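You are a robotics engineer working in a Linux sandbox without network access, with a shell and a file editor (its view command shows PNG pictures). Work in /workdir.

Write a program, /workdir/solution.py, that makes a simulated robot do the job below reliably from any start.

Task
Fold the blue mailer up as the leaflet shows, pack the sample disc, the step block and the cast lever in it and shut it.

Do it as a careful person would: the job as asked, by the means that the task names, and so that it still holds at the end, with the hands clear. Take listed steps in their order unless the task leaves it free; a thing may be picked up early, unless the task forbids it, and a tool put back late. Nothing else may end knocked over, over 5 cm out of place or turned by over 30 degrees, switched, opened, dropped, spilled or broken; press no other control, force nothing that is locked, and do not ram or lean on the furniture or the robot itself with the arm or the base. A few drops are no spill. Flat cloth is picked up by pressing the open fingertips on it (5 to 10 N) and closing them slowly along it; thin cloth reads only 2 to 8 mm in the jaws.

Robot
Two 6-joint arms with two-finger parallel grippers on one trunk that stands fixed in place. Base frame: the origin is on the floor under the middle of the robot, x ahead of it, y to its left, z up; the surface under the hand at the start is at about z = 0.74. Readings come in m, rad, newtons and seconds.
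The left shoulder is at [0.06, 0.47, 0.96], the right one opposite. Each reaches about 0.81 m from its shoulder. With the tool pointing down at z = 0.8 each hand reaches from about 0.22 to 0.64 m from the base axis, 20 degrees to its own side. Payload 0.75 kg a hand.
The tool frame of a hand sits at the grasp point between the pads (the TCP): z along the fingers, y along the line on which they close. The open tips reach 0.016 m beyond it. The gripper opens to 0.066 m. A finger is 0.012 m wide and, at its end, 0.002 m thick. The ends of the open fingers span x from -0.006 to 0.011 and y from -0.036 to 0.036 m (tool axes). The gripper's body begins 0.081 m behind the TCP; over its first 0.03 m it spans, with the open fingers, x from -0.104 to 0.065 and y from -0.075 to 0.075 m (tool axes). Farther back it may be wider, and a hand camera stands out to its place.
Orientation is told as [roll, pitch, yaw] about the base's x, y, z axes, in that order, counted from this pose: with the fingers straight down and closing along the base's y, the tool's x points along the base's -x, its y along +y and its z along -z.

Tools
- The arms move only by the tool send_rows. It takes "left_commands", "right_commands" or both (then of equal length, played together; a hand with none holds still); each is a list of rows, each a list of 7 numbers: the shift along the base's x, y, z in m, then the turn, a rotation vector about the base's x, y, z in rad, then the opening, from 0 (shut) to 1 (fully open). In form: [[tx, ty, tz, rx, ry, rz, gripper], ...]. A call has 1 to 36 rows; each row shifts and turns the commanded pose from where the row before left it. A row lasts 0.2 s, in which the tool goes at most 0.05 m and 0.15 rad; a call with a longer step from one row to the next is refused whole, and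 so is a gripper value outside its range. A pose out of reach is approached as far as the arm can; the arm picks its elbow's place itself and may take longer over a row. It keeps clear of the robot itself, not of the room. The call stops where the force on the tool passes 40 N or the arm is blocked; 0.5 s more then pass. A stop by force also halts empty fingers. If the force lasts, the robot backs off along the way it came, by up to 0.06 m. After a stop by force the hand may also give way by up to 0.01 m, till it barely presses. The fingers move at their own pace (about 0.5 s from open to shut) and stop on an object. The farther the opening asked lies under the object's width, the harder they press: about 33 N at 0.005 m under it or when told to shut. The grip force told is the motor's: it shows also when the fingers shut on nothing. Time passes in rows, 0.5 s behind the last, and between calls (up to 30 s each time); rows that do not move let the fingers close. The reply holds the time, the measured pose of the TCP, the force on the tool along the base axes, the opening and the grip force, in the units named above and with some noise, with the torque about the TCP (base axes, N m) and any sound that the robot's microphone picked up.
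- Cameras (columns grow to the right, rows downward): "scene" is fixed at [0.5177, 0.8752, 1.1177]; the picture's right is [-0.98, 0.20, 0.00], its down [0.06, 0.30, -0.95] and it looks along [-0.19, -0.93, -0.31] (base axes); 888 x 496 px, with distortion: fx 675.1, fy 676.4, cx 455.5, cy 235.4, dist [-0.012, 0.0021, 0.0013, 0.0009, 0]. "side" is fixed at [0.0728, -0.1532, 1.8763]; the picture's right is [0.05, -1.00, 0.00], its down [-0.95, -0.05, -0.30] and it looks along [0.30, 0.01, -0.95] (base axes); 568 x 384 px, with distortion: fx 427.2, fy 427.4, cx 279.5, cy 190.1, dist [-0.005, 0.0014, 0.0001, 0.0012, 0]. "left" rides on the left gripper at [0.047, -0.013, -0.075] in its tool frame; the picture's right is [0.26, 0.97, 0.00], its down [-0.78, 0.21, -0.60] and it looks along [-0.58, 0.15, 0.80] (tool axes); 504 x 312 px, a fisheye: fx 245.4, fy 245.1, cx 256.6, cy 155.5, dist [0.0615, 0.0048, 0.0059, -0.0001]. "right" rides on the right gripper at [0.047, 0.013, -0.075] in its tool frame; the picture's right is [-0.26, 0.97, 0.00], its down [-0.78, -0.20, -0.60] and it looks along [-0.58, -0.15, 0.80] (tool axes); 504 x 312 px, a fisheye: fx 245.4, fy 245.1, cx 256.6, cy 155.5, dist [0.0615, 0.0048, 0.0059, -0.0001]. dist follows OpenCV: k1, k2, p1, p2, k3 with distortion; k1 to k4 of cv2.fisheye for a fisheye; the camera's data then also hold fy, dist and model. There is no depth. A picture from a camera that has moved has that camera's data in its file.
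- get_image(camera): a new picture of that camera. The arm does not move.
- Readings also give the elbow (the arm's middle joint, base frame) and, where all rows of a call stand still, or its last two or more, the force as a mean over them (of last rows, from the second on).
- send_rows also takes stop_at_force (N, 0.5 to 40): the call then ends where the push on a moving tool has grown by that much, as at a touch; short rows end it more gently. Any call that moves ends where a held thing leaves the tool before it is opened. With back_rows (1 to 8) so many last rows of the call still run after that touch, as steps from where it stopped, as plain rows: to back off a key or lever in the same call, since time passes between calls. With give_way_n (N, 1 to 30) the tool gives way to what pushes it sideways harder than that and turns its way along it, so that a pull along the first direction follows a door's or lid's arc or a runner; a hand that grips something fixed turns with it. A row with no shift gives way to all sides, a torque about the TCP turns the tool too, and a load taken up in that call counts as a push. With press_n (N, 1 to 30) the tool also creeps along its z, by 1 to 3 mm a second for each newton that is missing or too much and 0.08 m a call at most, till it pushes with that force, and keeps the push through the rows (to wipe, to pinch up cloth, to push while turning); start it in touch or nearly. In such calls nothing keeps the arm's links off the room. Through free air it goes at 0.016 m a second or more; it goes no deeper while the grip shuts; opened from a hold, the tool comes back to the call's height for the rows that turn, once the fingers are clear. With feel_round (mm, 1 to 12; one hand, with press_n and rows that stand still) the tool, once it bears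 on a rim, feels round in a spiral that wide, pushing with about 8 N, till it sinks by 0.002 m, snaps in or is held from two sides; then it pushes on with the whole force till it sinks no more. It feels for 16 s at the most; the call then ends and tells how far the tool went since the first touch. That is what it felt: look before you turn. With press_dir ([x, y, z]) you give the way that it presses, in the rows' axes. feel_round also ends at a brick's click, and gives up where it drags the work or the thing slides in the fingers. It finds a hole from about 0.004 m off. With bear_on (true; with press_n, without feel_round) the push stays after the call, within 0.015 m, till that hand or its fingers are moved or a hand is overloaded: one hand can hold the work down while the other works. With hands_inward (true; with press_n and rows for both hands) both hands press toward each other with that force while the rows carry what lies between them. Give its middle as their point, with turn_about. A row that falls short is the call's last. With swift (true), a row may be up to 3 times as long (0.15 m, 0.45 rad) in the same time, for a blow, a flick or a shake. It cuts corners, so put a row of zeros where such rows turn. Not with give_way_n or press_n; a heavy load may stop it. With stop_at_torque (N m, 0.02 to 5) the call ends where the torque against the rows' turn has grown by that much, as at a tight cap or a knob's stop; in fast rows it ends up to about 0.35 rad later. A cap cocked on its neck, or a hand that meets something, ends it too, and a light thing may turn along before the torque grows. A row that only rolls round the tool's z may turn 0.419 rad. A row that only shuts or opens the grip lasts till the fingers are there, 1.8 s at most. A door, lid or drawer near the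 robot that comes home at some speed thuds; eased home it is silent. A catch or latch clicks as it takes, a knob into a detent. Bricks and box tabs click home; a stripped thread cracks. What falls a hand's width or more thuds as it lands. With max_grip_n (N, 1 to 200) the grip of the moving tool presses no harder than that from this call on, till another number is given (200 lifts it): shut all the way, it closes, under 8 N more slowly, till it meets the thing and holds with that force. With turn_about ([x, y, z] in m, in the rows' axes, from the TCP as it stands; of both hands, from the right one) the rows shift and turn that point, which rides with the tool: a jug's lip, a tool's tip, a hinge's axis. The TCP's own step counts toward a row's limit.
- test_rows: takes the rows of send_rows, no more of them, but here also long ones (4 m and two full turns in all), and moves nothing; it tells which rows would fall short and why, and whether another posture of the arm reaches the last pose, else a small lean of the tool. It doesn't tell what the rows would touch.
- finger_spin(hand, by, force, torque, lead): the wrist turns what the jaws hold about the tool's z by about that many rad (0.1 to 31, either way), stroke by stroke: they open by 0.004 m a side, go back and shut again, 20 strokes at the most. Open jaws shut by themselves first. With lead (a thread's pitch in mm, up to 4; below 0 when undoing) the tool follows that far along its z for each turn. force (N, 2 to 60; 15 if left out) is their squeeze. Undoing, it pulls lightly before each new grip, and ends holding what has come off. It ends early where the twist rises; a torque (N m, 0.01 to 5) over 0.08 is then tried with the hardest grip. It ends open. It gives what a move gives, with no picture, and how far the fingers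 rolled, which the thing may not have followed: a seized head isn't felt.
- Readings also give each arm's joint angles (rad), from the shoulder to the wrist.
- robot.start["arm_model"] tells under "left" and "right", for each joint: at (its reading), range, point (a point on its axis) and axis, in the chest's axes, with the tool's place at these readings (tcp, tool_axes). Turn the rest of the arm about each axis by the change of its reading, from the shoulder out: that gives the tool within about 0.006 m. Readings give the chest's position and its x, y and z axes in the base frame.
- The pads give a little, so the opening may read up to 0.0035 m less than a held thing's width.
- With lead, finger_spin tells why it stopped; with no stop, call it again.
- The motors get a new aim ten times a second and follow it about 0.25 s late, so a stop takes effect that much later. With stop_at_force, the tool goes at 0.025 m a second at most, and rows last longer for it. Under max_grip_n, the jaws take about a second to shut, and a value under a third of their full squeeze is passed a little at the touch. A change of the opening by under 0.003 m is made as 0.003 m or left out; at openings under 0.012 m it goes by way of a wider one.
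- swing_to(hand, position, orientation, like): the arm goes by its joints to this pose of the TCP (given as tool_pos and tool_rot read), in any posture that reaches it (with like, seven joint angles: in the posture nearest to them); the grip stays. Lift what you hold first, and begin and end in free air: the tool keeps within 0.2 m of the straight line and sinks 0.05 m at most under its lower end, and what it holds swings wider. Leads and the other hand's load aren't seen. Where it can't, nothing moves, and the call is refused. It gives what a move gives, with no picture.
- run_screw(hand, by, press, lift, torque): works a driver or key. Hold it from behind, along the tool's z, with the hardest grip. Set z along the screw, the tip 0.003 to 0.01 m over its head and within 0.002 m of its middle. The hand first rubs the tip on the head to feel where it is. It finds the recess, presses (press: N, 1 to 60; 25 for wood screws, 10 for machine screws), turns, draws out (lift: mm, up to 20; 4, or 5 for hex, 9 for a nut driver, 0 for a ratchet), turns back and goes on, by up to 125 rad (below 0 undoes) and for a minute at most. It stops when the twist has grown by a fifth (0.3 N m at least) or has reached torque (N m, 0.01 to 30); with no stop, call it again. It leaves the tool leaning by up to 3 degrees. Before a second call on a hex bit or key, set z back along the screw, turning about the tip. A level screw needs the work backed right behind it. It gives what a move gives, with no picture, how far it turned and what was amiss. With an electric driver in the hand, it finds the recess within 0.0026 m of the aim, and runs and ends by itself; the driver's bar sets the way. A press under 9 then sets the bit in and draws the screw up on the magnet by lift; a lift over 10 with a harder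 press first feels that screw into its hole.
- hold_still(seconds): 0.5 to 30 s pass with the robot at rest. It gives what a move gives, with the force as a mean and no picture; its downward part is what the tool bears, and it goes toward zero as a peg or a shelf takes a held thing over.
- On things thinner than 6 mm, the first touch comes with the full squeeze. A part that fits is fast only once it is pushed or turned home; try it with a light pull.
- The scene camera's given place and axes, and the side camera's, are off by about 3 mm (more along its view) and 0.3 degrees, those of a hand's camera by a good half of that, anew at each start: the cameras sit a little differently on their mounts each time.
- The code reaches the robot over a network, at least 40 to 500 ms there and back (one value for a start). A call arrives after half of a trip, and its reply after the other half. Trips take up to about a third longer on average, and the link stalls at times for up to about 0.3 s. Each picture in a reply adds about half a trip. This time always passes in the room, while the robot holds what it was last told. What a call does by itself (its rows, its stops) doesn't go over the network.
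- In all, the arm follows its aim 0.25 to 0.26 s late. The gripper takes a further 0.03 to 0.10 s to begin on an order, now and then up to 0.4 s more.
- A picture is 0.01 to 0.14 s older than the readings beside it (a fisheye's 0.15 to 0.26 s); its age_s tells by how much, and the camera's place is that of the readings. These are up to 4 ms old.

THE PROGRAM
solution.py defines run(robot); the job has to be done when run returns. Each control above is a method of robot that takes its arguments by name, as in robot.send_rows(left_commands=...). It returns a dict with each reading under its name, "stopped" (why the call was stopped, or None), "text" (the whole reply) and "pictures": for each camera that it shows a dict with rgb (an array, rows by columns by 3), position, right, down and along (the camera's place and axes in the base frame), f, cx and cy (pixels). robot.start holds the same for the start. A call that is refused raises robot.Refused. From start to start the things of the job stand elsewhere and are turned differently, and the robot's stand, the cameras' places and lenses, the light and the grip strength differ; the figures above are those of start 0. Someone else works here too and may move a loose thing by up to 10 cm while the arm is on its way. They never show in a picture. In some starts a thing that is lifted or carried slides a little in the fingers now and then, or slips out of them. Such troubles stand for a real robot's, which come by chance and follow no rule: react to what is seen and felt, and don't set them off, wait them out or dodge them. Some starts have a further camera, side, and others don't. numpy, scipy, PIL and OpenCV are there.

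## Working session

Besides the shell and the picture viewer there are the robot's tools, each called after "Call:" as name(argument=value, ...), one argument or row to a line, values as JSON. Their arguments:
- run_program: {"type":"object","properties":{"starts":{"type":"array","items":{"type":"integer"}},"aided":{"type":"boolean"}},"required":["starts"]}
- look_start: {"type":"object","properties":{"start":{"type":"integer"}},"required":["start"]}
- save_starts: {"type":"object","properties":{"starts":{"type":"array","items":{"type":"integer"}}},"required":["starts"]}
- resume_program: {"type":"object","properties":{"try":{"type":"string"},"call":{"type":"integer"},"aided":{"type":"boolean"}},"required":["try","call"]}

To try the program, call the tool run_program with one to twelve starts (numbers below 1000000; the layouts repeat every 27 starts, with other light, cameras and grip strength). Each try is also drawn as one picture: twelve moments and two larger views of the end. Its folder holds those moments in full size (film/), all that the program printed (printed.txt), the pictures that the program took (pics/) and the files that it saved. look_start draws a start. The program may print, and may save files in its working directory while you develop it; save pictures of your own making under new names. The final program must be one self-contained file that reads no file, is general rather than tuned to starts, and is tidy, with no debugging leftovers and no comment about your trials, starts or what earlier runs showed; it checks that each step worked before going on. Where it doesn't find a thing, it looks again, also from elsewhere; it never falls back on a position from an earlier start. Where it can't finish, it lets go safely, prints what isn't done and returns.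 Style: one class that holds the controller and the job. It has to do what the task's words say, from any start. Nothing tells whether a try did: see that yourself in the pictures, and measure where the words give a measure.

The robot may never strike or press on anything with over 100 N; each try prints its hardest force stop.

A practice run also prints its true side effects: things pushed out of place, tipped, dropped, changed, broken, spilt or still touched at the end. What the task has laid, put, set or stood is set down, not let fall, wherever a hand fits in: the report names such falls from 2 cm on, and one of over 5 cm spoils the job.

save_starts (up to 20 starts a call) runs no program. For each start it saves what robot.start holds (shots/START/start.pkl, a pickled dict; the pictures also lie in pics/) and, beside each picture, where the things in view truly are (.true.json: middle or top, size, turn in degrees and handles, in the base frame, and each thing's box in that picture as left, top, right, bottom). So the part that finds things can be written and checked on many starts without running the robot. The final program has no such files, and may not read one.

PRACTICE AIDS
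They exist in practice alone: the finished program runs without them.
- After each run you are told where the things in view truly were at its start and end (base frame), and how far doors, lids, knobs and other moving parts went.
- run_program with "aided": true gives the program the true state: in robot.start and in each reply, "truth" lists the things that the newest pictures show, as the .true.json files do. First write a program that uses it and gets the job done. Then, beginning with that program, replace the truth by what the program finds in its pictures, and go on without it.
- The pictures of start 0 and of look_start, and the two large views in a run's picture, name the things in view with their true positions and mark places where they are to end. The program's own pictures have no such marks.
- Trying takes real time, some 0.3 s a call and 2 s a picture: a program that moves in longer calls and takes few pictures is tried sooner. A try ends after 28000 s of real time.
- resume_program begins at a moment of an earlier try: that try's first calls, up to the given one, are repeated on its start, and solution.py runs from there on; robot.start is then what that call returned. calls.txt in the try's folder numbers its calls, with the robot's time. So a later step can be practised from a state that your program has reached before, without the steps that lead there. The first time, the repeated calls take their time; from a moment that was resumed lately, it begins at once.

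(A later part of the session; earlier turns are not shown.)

Call:
run_program(
  starts=[3023,3997,3998,4020,4022,4001],
)

```text
start 3023: the program ran to its end; ended at 1459 s after 729 calls; force stops 1, the hardest at 40 N; side effects: none; picture: runs/124_start3023/film.png
truly, at the start (base frame, m): blue mailer middle [0.271, 0.004, 0.741], turned -118.0 degrees; sample disc middle [0.327, 0.5, 0.748], turned 8.0 degrees; blue mailer inside top [0.275, 0.002, 0.743], turned -118.0 degrees; step block middle [0.286, 0.349, 0.748], turned 108.0 degrees; cast lever middle [0.459, -0.256, 0.748], turned -167.0 degrees; blue mailer back wall middle [0.356, -0.041, 0.741], turned to -0.0 degrees (shut 90.0, open 0.0); blue mailer left inner wall middle [0.368, 0.188, 0.741], turned to 0.0 degrees (shut 90.0, open 0.0); blue mailer right outer wall middle [0.209, -0.113, 0.741], turned to 0.0 degrees (shut 90.0, open 0.0); blue mailer right back ear middle [0.298, -0.148, 0.741], turned to 0.0 degrees (shut 90.0, open 0.0); blue mailer front wall middle [0.186, 0.049, 0.741], turned to 0.0 degrees (shut 90.0, open 0.0); blue mailer left wall top middle [0.351, 0.155, 0.741], turned to 0.0 degrees (shut 90.0, open 0.0); blue mailer right wall top middle [0.191, -0.147, 0.741], turned to 0.0 degrees (shut 90.0, open 0.0); blue mailer left front ear middle [0.244, 0.157, 0.741], turned to -0.0 degrees (shut 90.0, open 0.0); blue mailer left outer wall middle [0.333, 0.122, 0.741], turned to 0.0 degrees (shut 90.0, open 0.0); blue mailer left back ear middle [0.412, 0.069, 0.741], turned to 0.0 degrees (shut 90.0, open 0.0); blue mailer lid middle [0.44, -0.085, 0.741], turned to -0.0 degrees (shut 90.0, open 0.0)
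truly, at the end (base frame, m): blue mailer middle [0.329, -0.056, 0.741], turned -77.0 degrees; sample disc middle [0.316, -0.058, 0.751], turned -113.0 degrees; blue mailer inside top [0.333, -0.055, 0.743], turned -77.0 degrees; step block middle [0.326, -0.011, 0.751], turned 12.0 degrees; cast lever middle [0.345, -0.105, 0.751], turned 10.0 degrees; blue mailer right wall top middle [0.35, -0.149, 0.811], turned to 83.2 degrees (shut 90.0, open 0.0); blue mailer right outer wall middle [0.351, -0.152, 0.776], turned to 89.6 degrees (shut 90.0, open 0.0); blue mailer right inner wall middle [0.35, -0.145, 0.777], turned to 96.2 degrees (shut 90.0, open 0.0); blue mailer right back ear middle [0.383, -0.141, 0.774], turned to 89.6 degrees (shut 90.0, open 0.0); blue mailer lid middle [0.329, -0.056, 0.808], turned to 91.2 degrees (shut 90.0, open 0.0); blue mailer front wall middle [0.269, -0.07, 0.776], turned to 89.3 degrees (shut 90.0, open 0.0); blue mailer tuck flap middle [0.272, -0.069, 0.775], turned to 88.5 degrees (shut 90.0, open 0.0); blue mailer left wall top middle [0.308, 0.037, 0.811], turned to 80.3 degrees (shut 90.0, open 0.0); blue mailer left back ear middle [0.34, 0.044, 0.774], turned to 89.6 degrees (shut 90.0, open 0.0); blue mailer left outer wall middle [0.307, 0.04, 0.776], turned to 89.7 degrees (shut 90.0, open 0.0); blue mailer left inner wall middle [0.308, 0.033, 0.778], turned to 99.1 degrees (shut 90.0, open 0.0)
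truly, parts that move: blue mailer back wall turns from 90 (shut) to 0 (open) degrees: -0 at the start, -0 to 161.7 on the way, 91 at the end; blue mailer left inner wall turns from 90 (shut) to 0 (open) degrees: 0 at the start, -0.1 to 109.6 on the way, 99.1 at the end; blue mailer right outer wall turns from 90 (shut) to 0 (open) degrees: 0 at the start, 0 to 90.3 on the way, 89.6 at the end; blue mailer right back ear turns from 90 (shut) to 0 (open) degrees: 0 at the start, -76.5 to 156.9 on the way, 89.6 at the end; blue mailer front wall turns from 90 (shut) to 0 (open) degrees: 0 at the start, 0 to 160.7 on the way, 89.3 at the end; blue mailer left wall top turns from 90 (shut) to 0 (open) degrees: 0 at the start, 0 to 98 on the way, 80.3 at the end; blue mailer right wall top turns from 90 (shut) to 0 (open) degrees: 0 at the start, 0 to 97.9 on the way, 83.2 at the end; blue mailer left front ear turns from 90 (shut) to 0 (open) degrees: -0 at the start, -76.8 to 167.7 on the way, 89.6 at the end
raising the front wall: stopped in row 5 (left hand): the force on the tool passed its limit at 40 N (the readings are from after the stop); the commanded pose is now the measured one

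start 3997: the program ran to its end; ended at 1415 s after 701 calls; force stops 0; side effects: none; picture: runs/124_start3997/film.png
truly, at the start (base frame, m): blue mailer middle [0.299, -0.071, 0.741], turned -57.0 degrees; sample disc middle [0.287, 0.283, 0.748], turned 29.0 degrees; blue mailer inside top [0.302, -0.069, 0.743], turned -57.0 degrees; step block middle [0.617, 0.078, 0.748], turned -27.0 degrees; cast lever middle [0.459, -0.33, 0.748], turned 64.0 degrees; blue mailer right inner wall middle [0.413, -0.245, 0.741], turned to 0.0 degrees (shut 90.0, open 0.0); blue mailer right wall top middle [0.393, -0.214, 0.741], turned to 0.0 degrees (shut 90.0, open 0.0); blue mailer right outer wall middle [0.372, -0.182, 0.741], turned to 0.0 degrees (shut 90.0, open 0.0); blue mailer left back ear middle [0.31, 0.083, 0.741], turned to 0.0 degrees (shut 90.0, open 0.0); blue mailer left lid wing middle [0.396, 0.128, 0.741], turned to 0.0 degrees (shut 90.0, open 0.0); blue mailer right front ear middle [0.287, -0.226, 0.741], turned to -0.0 degrees (shut 90.0, open 0.0); blue mailer right back ear middle [0.445, -0.121, 0.741], turned to 0.0 degrees (shut 90.0, open 0.0); blue mailer back wall middle [0.379, -0.018, 0.741], turned to -0.0 degrees (shut 90.0, open 0.0); blue mailer left outer wall middle [0.226, 0.04, 0.741], turned to 0.0 degrees (shut 90.0, open 0.0); blue mailer left wall top middle [0.205, 0.071, 0.741], turned to 0.0 degrees (shut 90.0, open 0.0); blue mailer lid middle [0.458, 0.034, 0.741], turned to -0.0 degrees (shut 90.0, open 0.0)
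truly, at the end (base frame, m): blue mailer middle [0.336, -0.055, 0.741], turned -75.0 degrees; sample disc middle [0.321, -0.055, 0.751], turned 17.0 degrees; blue mailer inside top [0.34, -0.054, 0.743], turned -75.0 degrees; step block middle [0.329, -0.005, 0.751], turned 15.0 degrees; cast lever middle [0.352, -0.104, 0.751], turned 12.0 degrees; blue mailer right wall top middle [0.36, -0.148, 0.811], turned to 82.2 degrees (shut 90.0, open 0.0); blue mailer right front ear middle [0.327, -0.156, 0.775], turned to 89.6 degrees (shut 90.0, open 0.0); blue mailer right outer wall middle [0.361, -0.151, 0.776], turned to 89.7 degrees (shut 90.0, open 0.0); blue mailer right inner wall middle [0.359, -0.144, 0.777], turned to 97.1 degrees (shut 90.0, open 0.0); blue mailer right lid wing middle [0.358, -0.136, 0.783], turned to 97.9 degrees (shut 90.0, open 0.0); blue mailer right back ear middle [0.392, -0.139, 0.774], turned to 89.6 degrees (shut 90.0, open 0.0); blue mailer lid middle [0.336, -0.055, 0.808], turned to 91.2 degrees (shut 90.0, open 0.0); blue mailer front wall middle [0.276, -0.071, 0.776], turned to 89.4 degrees (shut 90.0, open 0.0); blue mailer tuck flap middle [0.279, -0.07, 0.775], turned to 88.4 degrees (shut 90.0, open 0.0); blue mailer left wall top middle [0.312, 0.037, 0.811], turned to 81.1 degrees (shut 90.0, open 0.0); blue mailer back wall middle [0.395, -0.04, 0.776], turned to 91.0 degrees (shut 90.0, open 0.0)
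truly, parts that move: blue mailer right inner wall turns from 90 (shut) to 0 (open) degrees: 0 at the start, -0.1 to 101.4 on the way, 97.1 at the end; blue mailer right wall top turns from 90 (shut) to 0 (open) degrees: 0 at the start, 0 to 98.7 on the way, 82.2 at the end; blue mailer right outer wall turns from 90 (shut) to 0 (open) degrees: 0 at the start, 0 to 90.3 on the way, 89.7 at the end; blue mailer left back ear turns from 90 (shut) to 0 (open) degrees: 0 at the start, -76.9 to 151.9 on the way, 89.6 at the end; blue mailer left lid wing turns from 90 (shut) to 0 (open) degrees: 0 at the start, 0 to 169 on the way, 98.1 at the end; blue mailer right front ear turns from 90 (shut) to 0 (open) degrees: -0 at the start, -70.3 to 160.6 on the way, 89.6 at the end; blue mailer right back ear turns from 90 (shut) to 0 (open) degrees: 0 at the start, -76.9 to 157.4 on the way, 89.6 at the end; blue mailer back wall turns from 90 (shut) to 0 (open) degrees: -0 at the start, -0 to 161.8 on the way, 91 at the end
packing the parts: stopped in row 27 (left hand): the held thing left the tool; the commanded pose is now the measured one

start 3998: the program ran to its end; ended at 1234 s after 685 calls; force stops 0; side effects: none; picture: runs/124_start3998/film.png
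truly, at the start (base frame, m): blue mailer middle [0.354, 0.031, 0.741], turned -52.0 degrees; sample disc middle [0.622, 0.287, 0.748], turned -29.0 degrees; blue mailer inside top [0.357, 0.033, 0.743], turned -52.0 degrees; step block middle [0.741, 0.268, 0.748], turned -130.0 degrees; cast lever middle [0.41, -0.295, 0.748], turned 135.0 degrees; blue mailer right front ear middle [0.356, -0.124, 0.741], turned to -0.0 degrees (shut 90.0, open 0.0); blue mailer front wall middle [0.279, -0.029, 0.741], turned to 0.0 degrees (shut 90.0, open 0.0); blue mailer right outer wall middle [0.437, -0.073, 0.741], turned to 0.0 degrees (shut 90.0, open 0.0); blue mailer right wall top middle [0.46, -0.103, 0.741], turned to 0.0 degrees (shut 90.0, open 0.0); blue mailer right inner wall middle [0.483, -0.132, 0.741], turned to 0.0 degrees (shut 90.0, open 0.0); blue mailer left back ear middle [0.352, 0.186, 0.741], turned to 0.0 degrees (shut 90.0, open 0.0); blue mailer left lid wing middle [0.433, 0.238, 0.741], turned to 0.0 degrees (shut 90.0, open 0.0); blue mailer left wall top middle [0.248, 0.165, 0.741], turned to 0.0 degrees (shut 90.0, open 0.0); blue mailer left inner wall middle [0.225, 0.194, 0.741], turned to 0.0 degrees (shut 90.0, open 0.0); blue mailer left outer wall middle [0.271, 0.135, 0.741], turned to 0.0 degrees (shut 90.0, open 0.0); blue mailer right back ear middle [0.504, -0.006, 0.741], turned to 0.0 degrees (shut 90.0, open 0.0)
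truly, at the end (base frame, m): blue mailer middle [0.338, -0.056, 0.741], turned -76.0 degrees; sample disc middle [0.322, -0.061, 0.751], turned -133.0 degrees; blue mailer inside top [0.342, -0.055, 0.743], turned -76.0 degrees; step block middle [0.334, -0.012, 0.751], turned -167.0 degrees; cast lever middle [0.357, -0.106, 0.751], turned -164.0 degrees; blue mailer right wall top middle [0.361, -0.149, 0.811], turned to 82.3 degrees (shut 90.0, open 0.0); blue mailer right front ear middle [0.328, -0.157, 0.775], turned to 89.6 degrees (shut 90.0, open 0.0); blue mailer right outer wall middle [0.362, -0.152, 0.776], turned to 89.7 degrees (shut 90.0, open 0.0); blue mailer right inner wall middle [0.36, -0.145, 0.777], turned to 97.0 degrees (shut 90.0, open 0.0); blue mailer right lid wing middle [0.36, -0.138, 0.782], turned to 95.3 degrees (shut 90.0, open 0.0); blue mailer right back ear middle [0.394, -0.141, 0.774], turned to 89.6 degrees (shut 90.0, open 0.0); blue mailer lid middle [0.339, -0.056, 0.808], turned to 91.1 degrees (shut 90.0, open 0.0); blue mailer front wall middle [0.278, -0.071, 0.776], turned to 89.3 degrees (shut 90.0, open 0.0); blue mailer tuck flap middle [0.281, -0.071, 0.775], turned to 88.5 degrees (shut 90.0, open 0.0); blue mailer left wall top middle [0.316, 0.036, 0.811], turned to 81.4 degrees (shut 90.0, open 0.0); blue mailer left back ear middle [0.348, 0.044, 0.774], turned to 89.6 degrees (shut 90.0, open 0.0)
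truly, parts that move: blue mailer right front ear turns from 90 (shut) to 0 (open) degrees: -0 at the start, -68.8 to 156.2 on the way, 89.6 at the end; blue mailer front wall turns from 90 (shut) to 0 (open) degrees: 0 at the start, 0 to 158.2 on the way, 89.3 at the end; blue mailer right outer wall turns from 90 (shut) to 0 (open) degrees: 0 at the start, 0 to 90.3 on the way, 89.7 at the end; blue mailer right wall top turns from 90 (shut) to 0 (open) degrees: 0 at the start, 0 to 98.4 on the way, 82.3 at the end; blue mailer right inner wall turns from 90 (shut) to 0 (open) degrees: 0 at the start, -0.1 to 102.7 on the way, 97 at the end; blue mailer left back ear turns from 90 (shut) to 0 (open) degrees: 0 at the start, -75.6 to 148.4 on the way, 89.6 at the end; blue mailer left lid wing turns from 90 (shut) to 0 (open) degrees: 0 at the start, 0 to 172 on the way, 96.1 at the end; blue mailer left wall top turns from 90 (shut) to 0 (open) degrees: 0 at the start, -0.2 to 98.7 on the way, 81.4 at the end

start 4020: the program ran to its end; ended at 1424 s after 678 calls; force stops 0; side effects: none; picture: runs/124_start4020/film.png
truly, at the start (base frame, m): blue mailer middle [0.307, 0.084, 0.741], turned -114.0 degrees; sample disc middle [0.684, 0.146, 0.748], turned -21.0 degrees; blue mailer inside top [0.311, 0.083, 0.743], turned -114.0 degrees; step block middle [0.508, 0.368, 0.748], turned -71.0 degrees; cast lever middle [0.454, -0.26, 0.748], turned 164.0 degrees; blue mailer right outer wall middle [0.253, -0.037, 0.741], turned to 0.0 degrees (shut 90.0, open 0.0); blue mailer right wall top middle [0.237, -0.072, 0.741], turned to 0.0 degrees (shut 90.0, open 0.0); blue mailer right back ear middle [0.343, -0.066, 0.741],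 turned to 0.0 degrees (shut 90.0, open 0.0); blue mailer right inner wall middle [0.222, -0.106, 0.741], turned to 0.0 degrees (shut 90.0, open 0.0); blue mailer right front ear middle [0.171, 0.011, 0.741], turned to -0.0 degrees (shut 90.0, open 0.0); blue mailer back wall middle [0.395, 0.045, 0.741], turned to -0.0 degrees (shut 90.0, open 0.0); blue mailer right lid wing middle [0.435, -0.097, 0.741], turned to 0.0 degrees (shut 90.0, open 0.0); blue mailer front wall middle [0.22, 0.123, 0.741], turned to 0.0 degrees (shut 90.0, open 0.0); blue mailer left outer wall middle [0.361, 0.206, 0.741], turned to 0.0 degrees (shut 90.0, open 0.0); blue mailer left wall top middle [0.377, 0.24, 0.741], turned to 0.0 degrees (shut 90.0, open 0.0); blue mailer left inner wall middle [0.392, 0.274, 0.741], turned to 0.0 degrees (shut 90.0, open 0.0)
truly, at the end (base frame, m): blue mailer middle [0.333, -0.055, 0.741], turned -77.0 degrees; sample disc middle [0.32, -0.054, 0.751], turned 22.0 degrees; step block middle [0.332, -0.006, 0.751], turned 12.0 degrees; cast lever middle [0.353, -0.102, 0.751], turned -168.0 degrees; blue mailer right wall top middle [0.355, -0.148, 0.811], turned to 80.2 degrees (shut 90.0, open 0.0); blue mailer right front ear middle [0.321, -0.156, 0.775], turned to 89.6 degrees (shut 90.0, open 0.0); blue mailer right outer wall middle [0.356, -0.151, 0.776], turned to 89.7 degrees (shut 90.0, open 0.0); blue mailer right inner wall middle [0.354, -0.144, 0.778], turned to 99.1 degrees (shut 90.0, open 0.0); blue mailer right lid wing middle [0.353, -0.136, 0.783], turned to 97.2 degrees (shut 90.0, open 0.0); blue mailer lid middle [0.333, -0.055, 0.808], turned to 91.1 degrees (shut 90.0, open 0.0); blue mailer front wall middle [0.273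, -0.069, 0.776], turned to 89.3 degrees (shut 90.0, open 0.0); blue mailer tuck flap middle [0.276, -0.069, 0.775], turned to 88.5 degrees (shut 90.0, open 0.0); blue mailer left wall top middle [0.312, 0.038, 0.811], turned to 82.4 degrees (shut 90.0, open 0.0); blue mailer left back ear middle [0.344, 0.045, 0.774], turned to 89.6 degrees (shut 90.0, open 0.0); blue mailer left outer wall middle [0.311, 0.041, 0.776], turned to 89.6 degrees (shut 90.0, open 0.0); blue mailer left inner wall middle [0.312, 0.034, 0.777], turned to 97.0 degrees (shut 90.0, open 0.0)
truly, parts that move: blue mailer right outer wall turns from 90 (shut) to 0 (open) degrees: 0 at the start, 0 to 90.3 on the way, 89.7 at the end; blue mailer right wall top turns from 90 (shut) to 0 (open) degrees: 0 at the start, 0 to 97.9 on the way, 80.2 at the end; blue mailer right back ear turns from 90 (shut) to 0 (open) degrees: 0 at the start, -76.9 to 153.2 on the way, 89.6 at the end; blue mailer right inner wall turns from 90 (shut) to 0 (open) degrees: 0 at the start, -0.1 to 110.3 on the way, 99.1 at the end; blue mailer right front ear turns from 90 (shut) to 0 (open) degrees: -0 at the start, -71.3 to 153.2 on the way, 89.6 at the end; blue mailer back wall turns from 90 (shut) to 0 (open) degrees: -0 at the start, -0.1 to 161.8 on the way, 91.1 at the end; blue mailer right lid wing turns from 90 (shut) to 0 (open) degrees: 0 at the start, 0 to 168 on the way, 97.2 at the end; blue mailer front wall turns from 90 (shut) to 0 (open) degrees: 0 at the start, 0 to 159 on the way, 89.3 at the end

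start 4022: the program ran to its end; ended at 1329 s after 692 calls; force stops 1, the hardest at 40 N; side effects: none; picture: runs/124_start4022/film.png
truly, at the start (base frame, m): blue mailer middle [0.271, 0.004, 0.741], turned -118.0 degrees; sample disc middle [0.327, 0.5, 0.748], turned 8.0 degrees; blue mailer inside top [0.275, 0.002, 0.743], turned -118.0 degrees; step block middle [0.286, 0.349, 0.748], turned 108.0 degrees; cast lever middle [0.459, -0.256, 0.748], turned -167.0 degrees; blue mailer back wall middle [0.356, -0.041, 0.741], turned to -0.0 degrees (shut 90.0, open 0.0); blue mailer lid middle [0.44, -0.085, 0.741], turned to -0.0 degrees (shut 90.0, open 0.0); blue mailer right back ear middle [0.298, -0.148, 0.741], turned to 0.0 degrees (shut 90.0, open 0.0); blue mailer right lid wing middle [0.387, -0.185, 0.741], turned to 0.0 degrees (shut 90.0, open 0.0); blue mailer left back ear middle [0.412, 0.069, 0.741], turned to 0.0 degrees (shut 90.0, open 0.0); blue mailer right outer wall middle [0.209, -0.113, 0.741], turned to 0.0 degrees (shut 90.0, open 0.0); blue mailer left lid wing middle [0.493, 0.015, 0.741], turned to 0.0 degrees (shut 90.0, open 0.0); blue mailer left outer wall middle [0.333, 0.122, 0.741], turned to 0.0 degrees (shut 90.0, open 0.0); blue mailer right wall top middle [0.191, -0.147, 0.741], turned to 0.0 degrees (shut 90.0, open 0.0); blue mailer front wall middle [0.186, 0.049, 0.741], turned to 0.0 degrees (shut 90.0, open 0.0); blue mailer tuck flap middle [0.52, -0.127, 0.741], turned to -0.0 degrees (shut 90.0, open 0.0)
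truly, at the end (base frame, m): blue mailer middle [0.318, -0.059, 0.741], turned -76.0 degrees; sample disc middle [0.303, -0.061, 0.751], turned -109.0 degrees; blue mailer inside top [0.322, -0.058, 0.743], turned -76.0 degrees; step block middle [0.313, -0.013, 0.751], turned 13.0 degrees; cast lever middle [0.338, -0.103, 0.751], turned 13.0 degrees; blue mailer right wall top middle [0.341, -0.152, 0.811], turned to 80.2 degrees (shut 90.0, open 0.0); blue mailer right outer wall middle [0.342, -0.155, 0.776], turned to 89.7 degrees (shut 90.0, open 0.0); blue mailer right inner wall middle [0.34, -0.148, 0.778], turned to 99.1 degrees (shut 90.0, open 0.0); blue mailer right lid wing middle [0.339, -0.14, 0.783], turned to 97.2 degrees (shut 90.0, open 0.0); blue mailer right back ear middle [0.374, -0.144, 0.774], turned to 89.6 degrees (shut 90.0, open 0.0); blue mailer lid middle [0.319, -0.059, 0.808], turned to 91.2 degrees (shut 90.0, open 0.0); blue mailer front wall middle [0.258, -0.074, 0.776], turned to 89.4 degrees (shut 90.0, open 0.0); blue mailer tuck flap middle [0.261, -0.074, 0.775], turned to 88.4 degrees (shut 90.0, open 0.0); blue mailer left wall top middle [0.295, 0.033, 0.811], turned to 84.5 degrees (shut 90.0, open 0.0); blue mailer left back ear middle [0.327, 0.041, 0.774], turned to 89.6 degrees (shut 90.0, open 0.0); blue mailer back wall middle [0.377, -0.045, 0.776], turned to 90.9 degrees (shut 90.0, open 0.0)
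truly, parts that move: blue mailer back wall turns from 90 (shut) to 0 (open) degrees: -0 at the start, -0 to 161.8 on the way, 90.9 at the end; blue mailer lid turns from 90 (shut) to 0 (open) degrees: -0 at the start, -48 to 91.5 on the way, 91.2 at the end; blue mailer right back ear turns from 90 (shut) to 0 (open) degrees: 0 at the start, -76.9 to 156.7 on the way, 89.6 at the end; blue mailer right lid wing turns from 90 (shut) to 0 (open) degrees: 0 at the start, 0 to 168.1 on the way, 97.2 at the end; blue mailer left back ear turns from 90 (shut) to 0 (open) degrees: 0 at the start, -76.9 to 151.9 on the way, 89.6 at the end; blue mailer right outer wall turns from 90 (shut) to 0 (open) degrees: 0 at the start, 0 to 90.3 on the way, 89.7 at the end; blue mailer left lid wing turns from 90 (shut) to 0 (open) degrees: 0 at the start, 0 to 166.5 on the way, 96.3 at the end; blue mailer left outer wall turns from 90 (shut) to 0 (open) degrees: 0 at the start, 0 to 90.3 on the way, 89.6 at the end
raising the front wall: stopped in row 10 (left hand): the force on the tool passed its limit at 40 N (the readings are from after the stop); the commanded pose is now the measured one

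start 4001: the program ran to its end; ended at 1520 s after 691 calls; force stops 0; side effects: none; picture: runs/124_start4001/film.png
truly, at the start (base frame, m): blue mailer middle [0.252, -0.059, 0.741], turned -108.0 degrees; sample disc middle [0.588, 0.118, 0.748], turned -151.0 degrees; blue mailer inside top [0.256, -0.06, 0.743], turned -108.0 degrees; step block middle [0.39, 0.221, 0.748], turned 66.0 degrees; cast lever middle [0.37, -0.346, 0.748], turned 21.0 degrees; blue mailer right back ear middle [0.305, -0.204, 0.741], turned to 0.0 degrees (shut 90.0, open 0.0); blue mailer right lid wing middle [0.4, -0.224, 0.741], turned to 0.0 degrees (shut 90.0, open 0.0); blue mailer back wall middle [0.344, -0.088, 0.741], turned to -0.0 degrees (shut 90.0, open 0.0); blue mailer right outer wall middle [0.212, -0.186, 0.741], turned to 0.0 degrees (shut 90.0, open 0.0); blue mailer lid middle [0.434, -0.117, 0.741], turned to -0.0 degrees (shut 90.0, open 0.0); blue mailer right wall top middle [0.201, -0.222, 0.741], turned to 0.0 degrees (shut 90.0, open 0.0); blue mailer right inner wall middle [0.189, -0.257, 0.741], turned to 0.0 degrees (shut 90.0, open 0.0); blue mailer left inner wall middle [0.315, 0.139, 0.741], turned to 0.0 degrees (shut 90.0, open 0.0); blue mailer left wall top middle [0.304, 0.104, 0.741], turned to 0.0 degrees (shut 90.0, open 0.0); blue mailer tuck flap middle [0.52, -0.144, 0.741], turned to -0.0 degrees (shut 90.0, open 0.0); blue mailer left outer wall middle [0.293, 0.068, 0.741], turned to 0.0 degrees (shut 90.0, open 0.0)
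truly, at the end (base frame, m): blue mailer middle [0.333, -0.048, 0.741], turned -75.0 degrees; sample disc middle [0.324, -0.053, 0.751], turned -89.0 degrees; blue mailer inside top [0.337, -0.047, 0.743], turned -75.0 degrees; step block middle [0.329, -0.003, 0.751], turned -164.0 degrees; cast lever middle [0.357, -0.094, 0.751], turned -164.0 degrees; blue mailer right wall top middle [0.358, -0.14, 0.811], turned to 80.7 degrees (shut 90.0, open 0.0); blue mailer right outer wall middle [0.359, -0.143, 0.776], turned to 89.7 degrees (shut 90.0, open 0.0); blue mailer right inner wall middle [0.357, -0.136, 0.778], turned to 98.7 degrees (shut 90.0, open 0.0); blue mailer right lid wing middle [0.356, -0.128, 0.783], turned to 98.6 degrees (shut 90.0, open 0.0); blue mailer right back ear middle [0.391, -0.131, 0.774], turned to 89.6 degrees (shut 90.0, open 0.0); blue mailer left wall top middle [0.308, 0.044, 0.811], turned to 82.2 degrees (shut 90.0, open 0.0); blue mailer lid middle [0.334, -0.048, 0.808], turned to 91.1 degrees (shut 90.0, open 0.0); blue mailer front wall middle [0.274, -0.064, 0.776], turned to 89.3 degrees (shut 90.0, open 0.0); blue mailer tuck flap middle [0.277, -0.063, 0.775], turned to 88.5 degrees (shut 90.0, open 0.0); blue mailer left back ear middle [0.34, 0.053, 0.774], turned to 89.6 degrees (shut 90.0, open 0.0); blue mailer left outer wall middle [0.307, 0.047, 0.776], turned to 89.7 degrees (shut 90.0, open 0.0)
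truly, parts that move: blue mailer right back ear turns from 90 (shut) to 0 (open) degrees: 0 at the start, -76.7 to 160.9 on the way, 89.6 at the end; blue mailer right lid wing turns from 90 (shut) to 0 (open) degrees: 0 at the start, 0 to 170.4 on the way, 98.6 at the end; blue mailer back wall turns from 90 (shut) to 0 (open) degrees: -0 at the start, -0.2 to 161.8 on the way, 91.1 at the end; blue mailer right outer wall turns from 90 (shut) to 0 (open) degrees: 0 at the start, 0 to 90.3 on the way, 89.7 at the end; blue mailer lid turns from 90 (shut) to 0 (open) degrees: -0 at the start, -47.3 to 91.1 on the way, 91.1 at the end; blue mailer right wall top turns from 90 (shut) to 0 (open) degrees: 0 at the start, 0 to 98.4 on the way, 80.7 at the end; blue mailer right inner wall turns from 90 (shut) to 0 (open) degrees: 0 at the start, -0.1 to 110.6 on the way, 98.7 at the end; blue mailer left inner wall turns from 90 (shut) to 0 (open) degrees: 0 at the start, -0.1 to 110.7 on the way, 97.2 at the end
```

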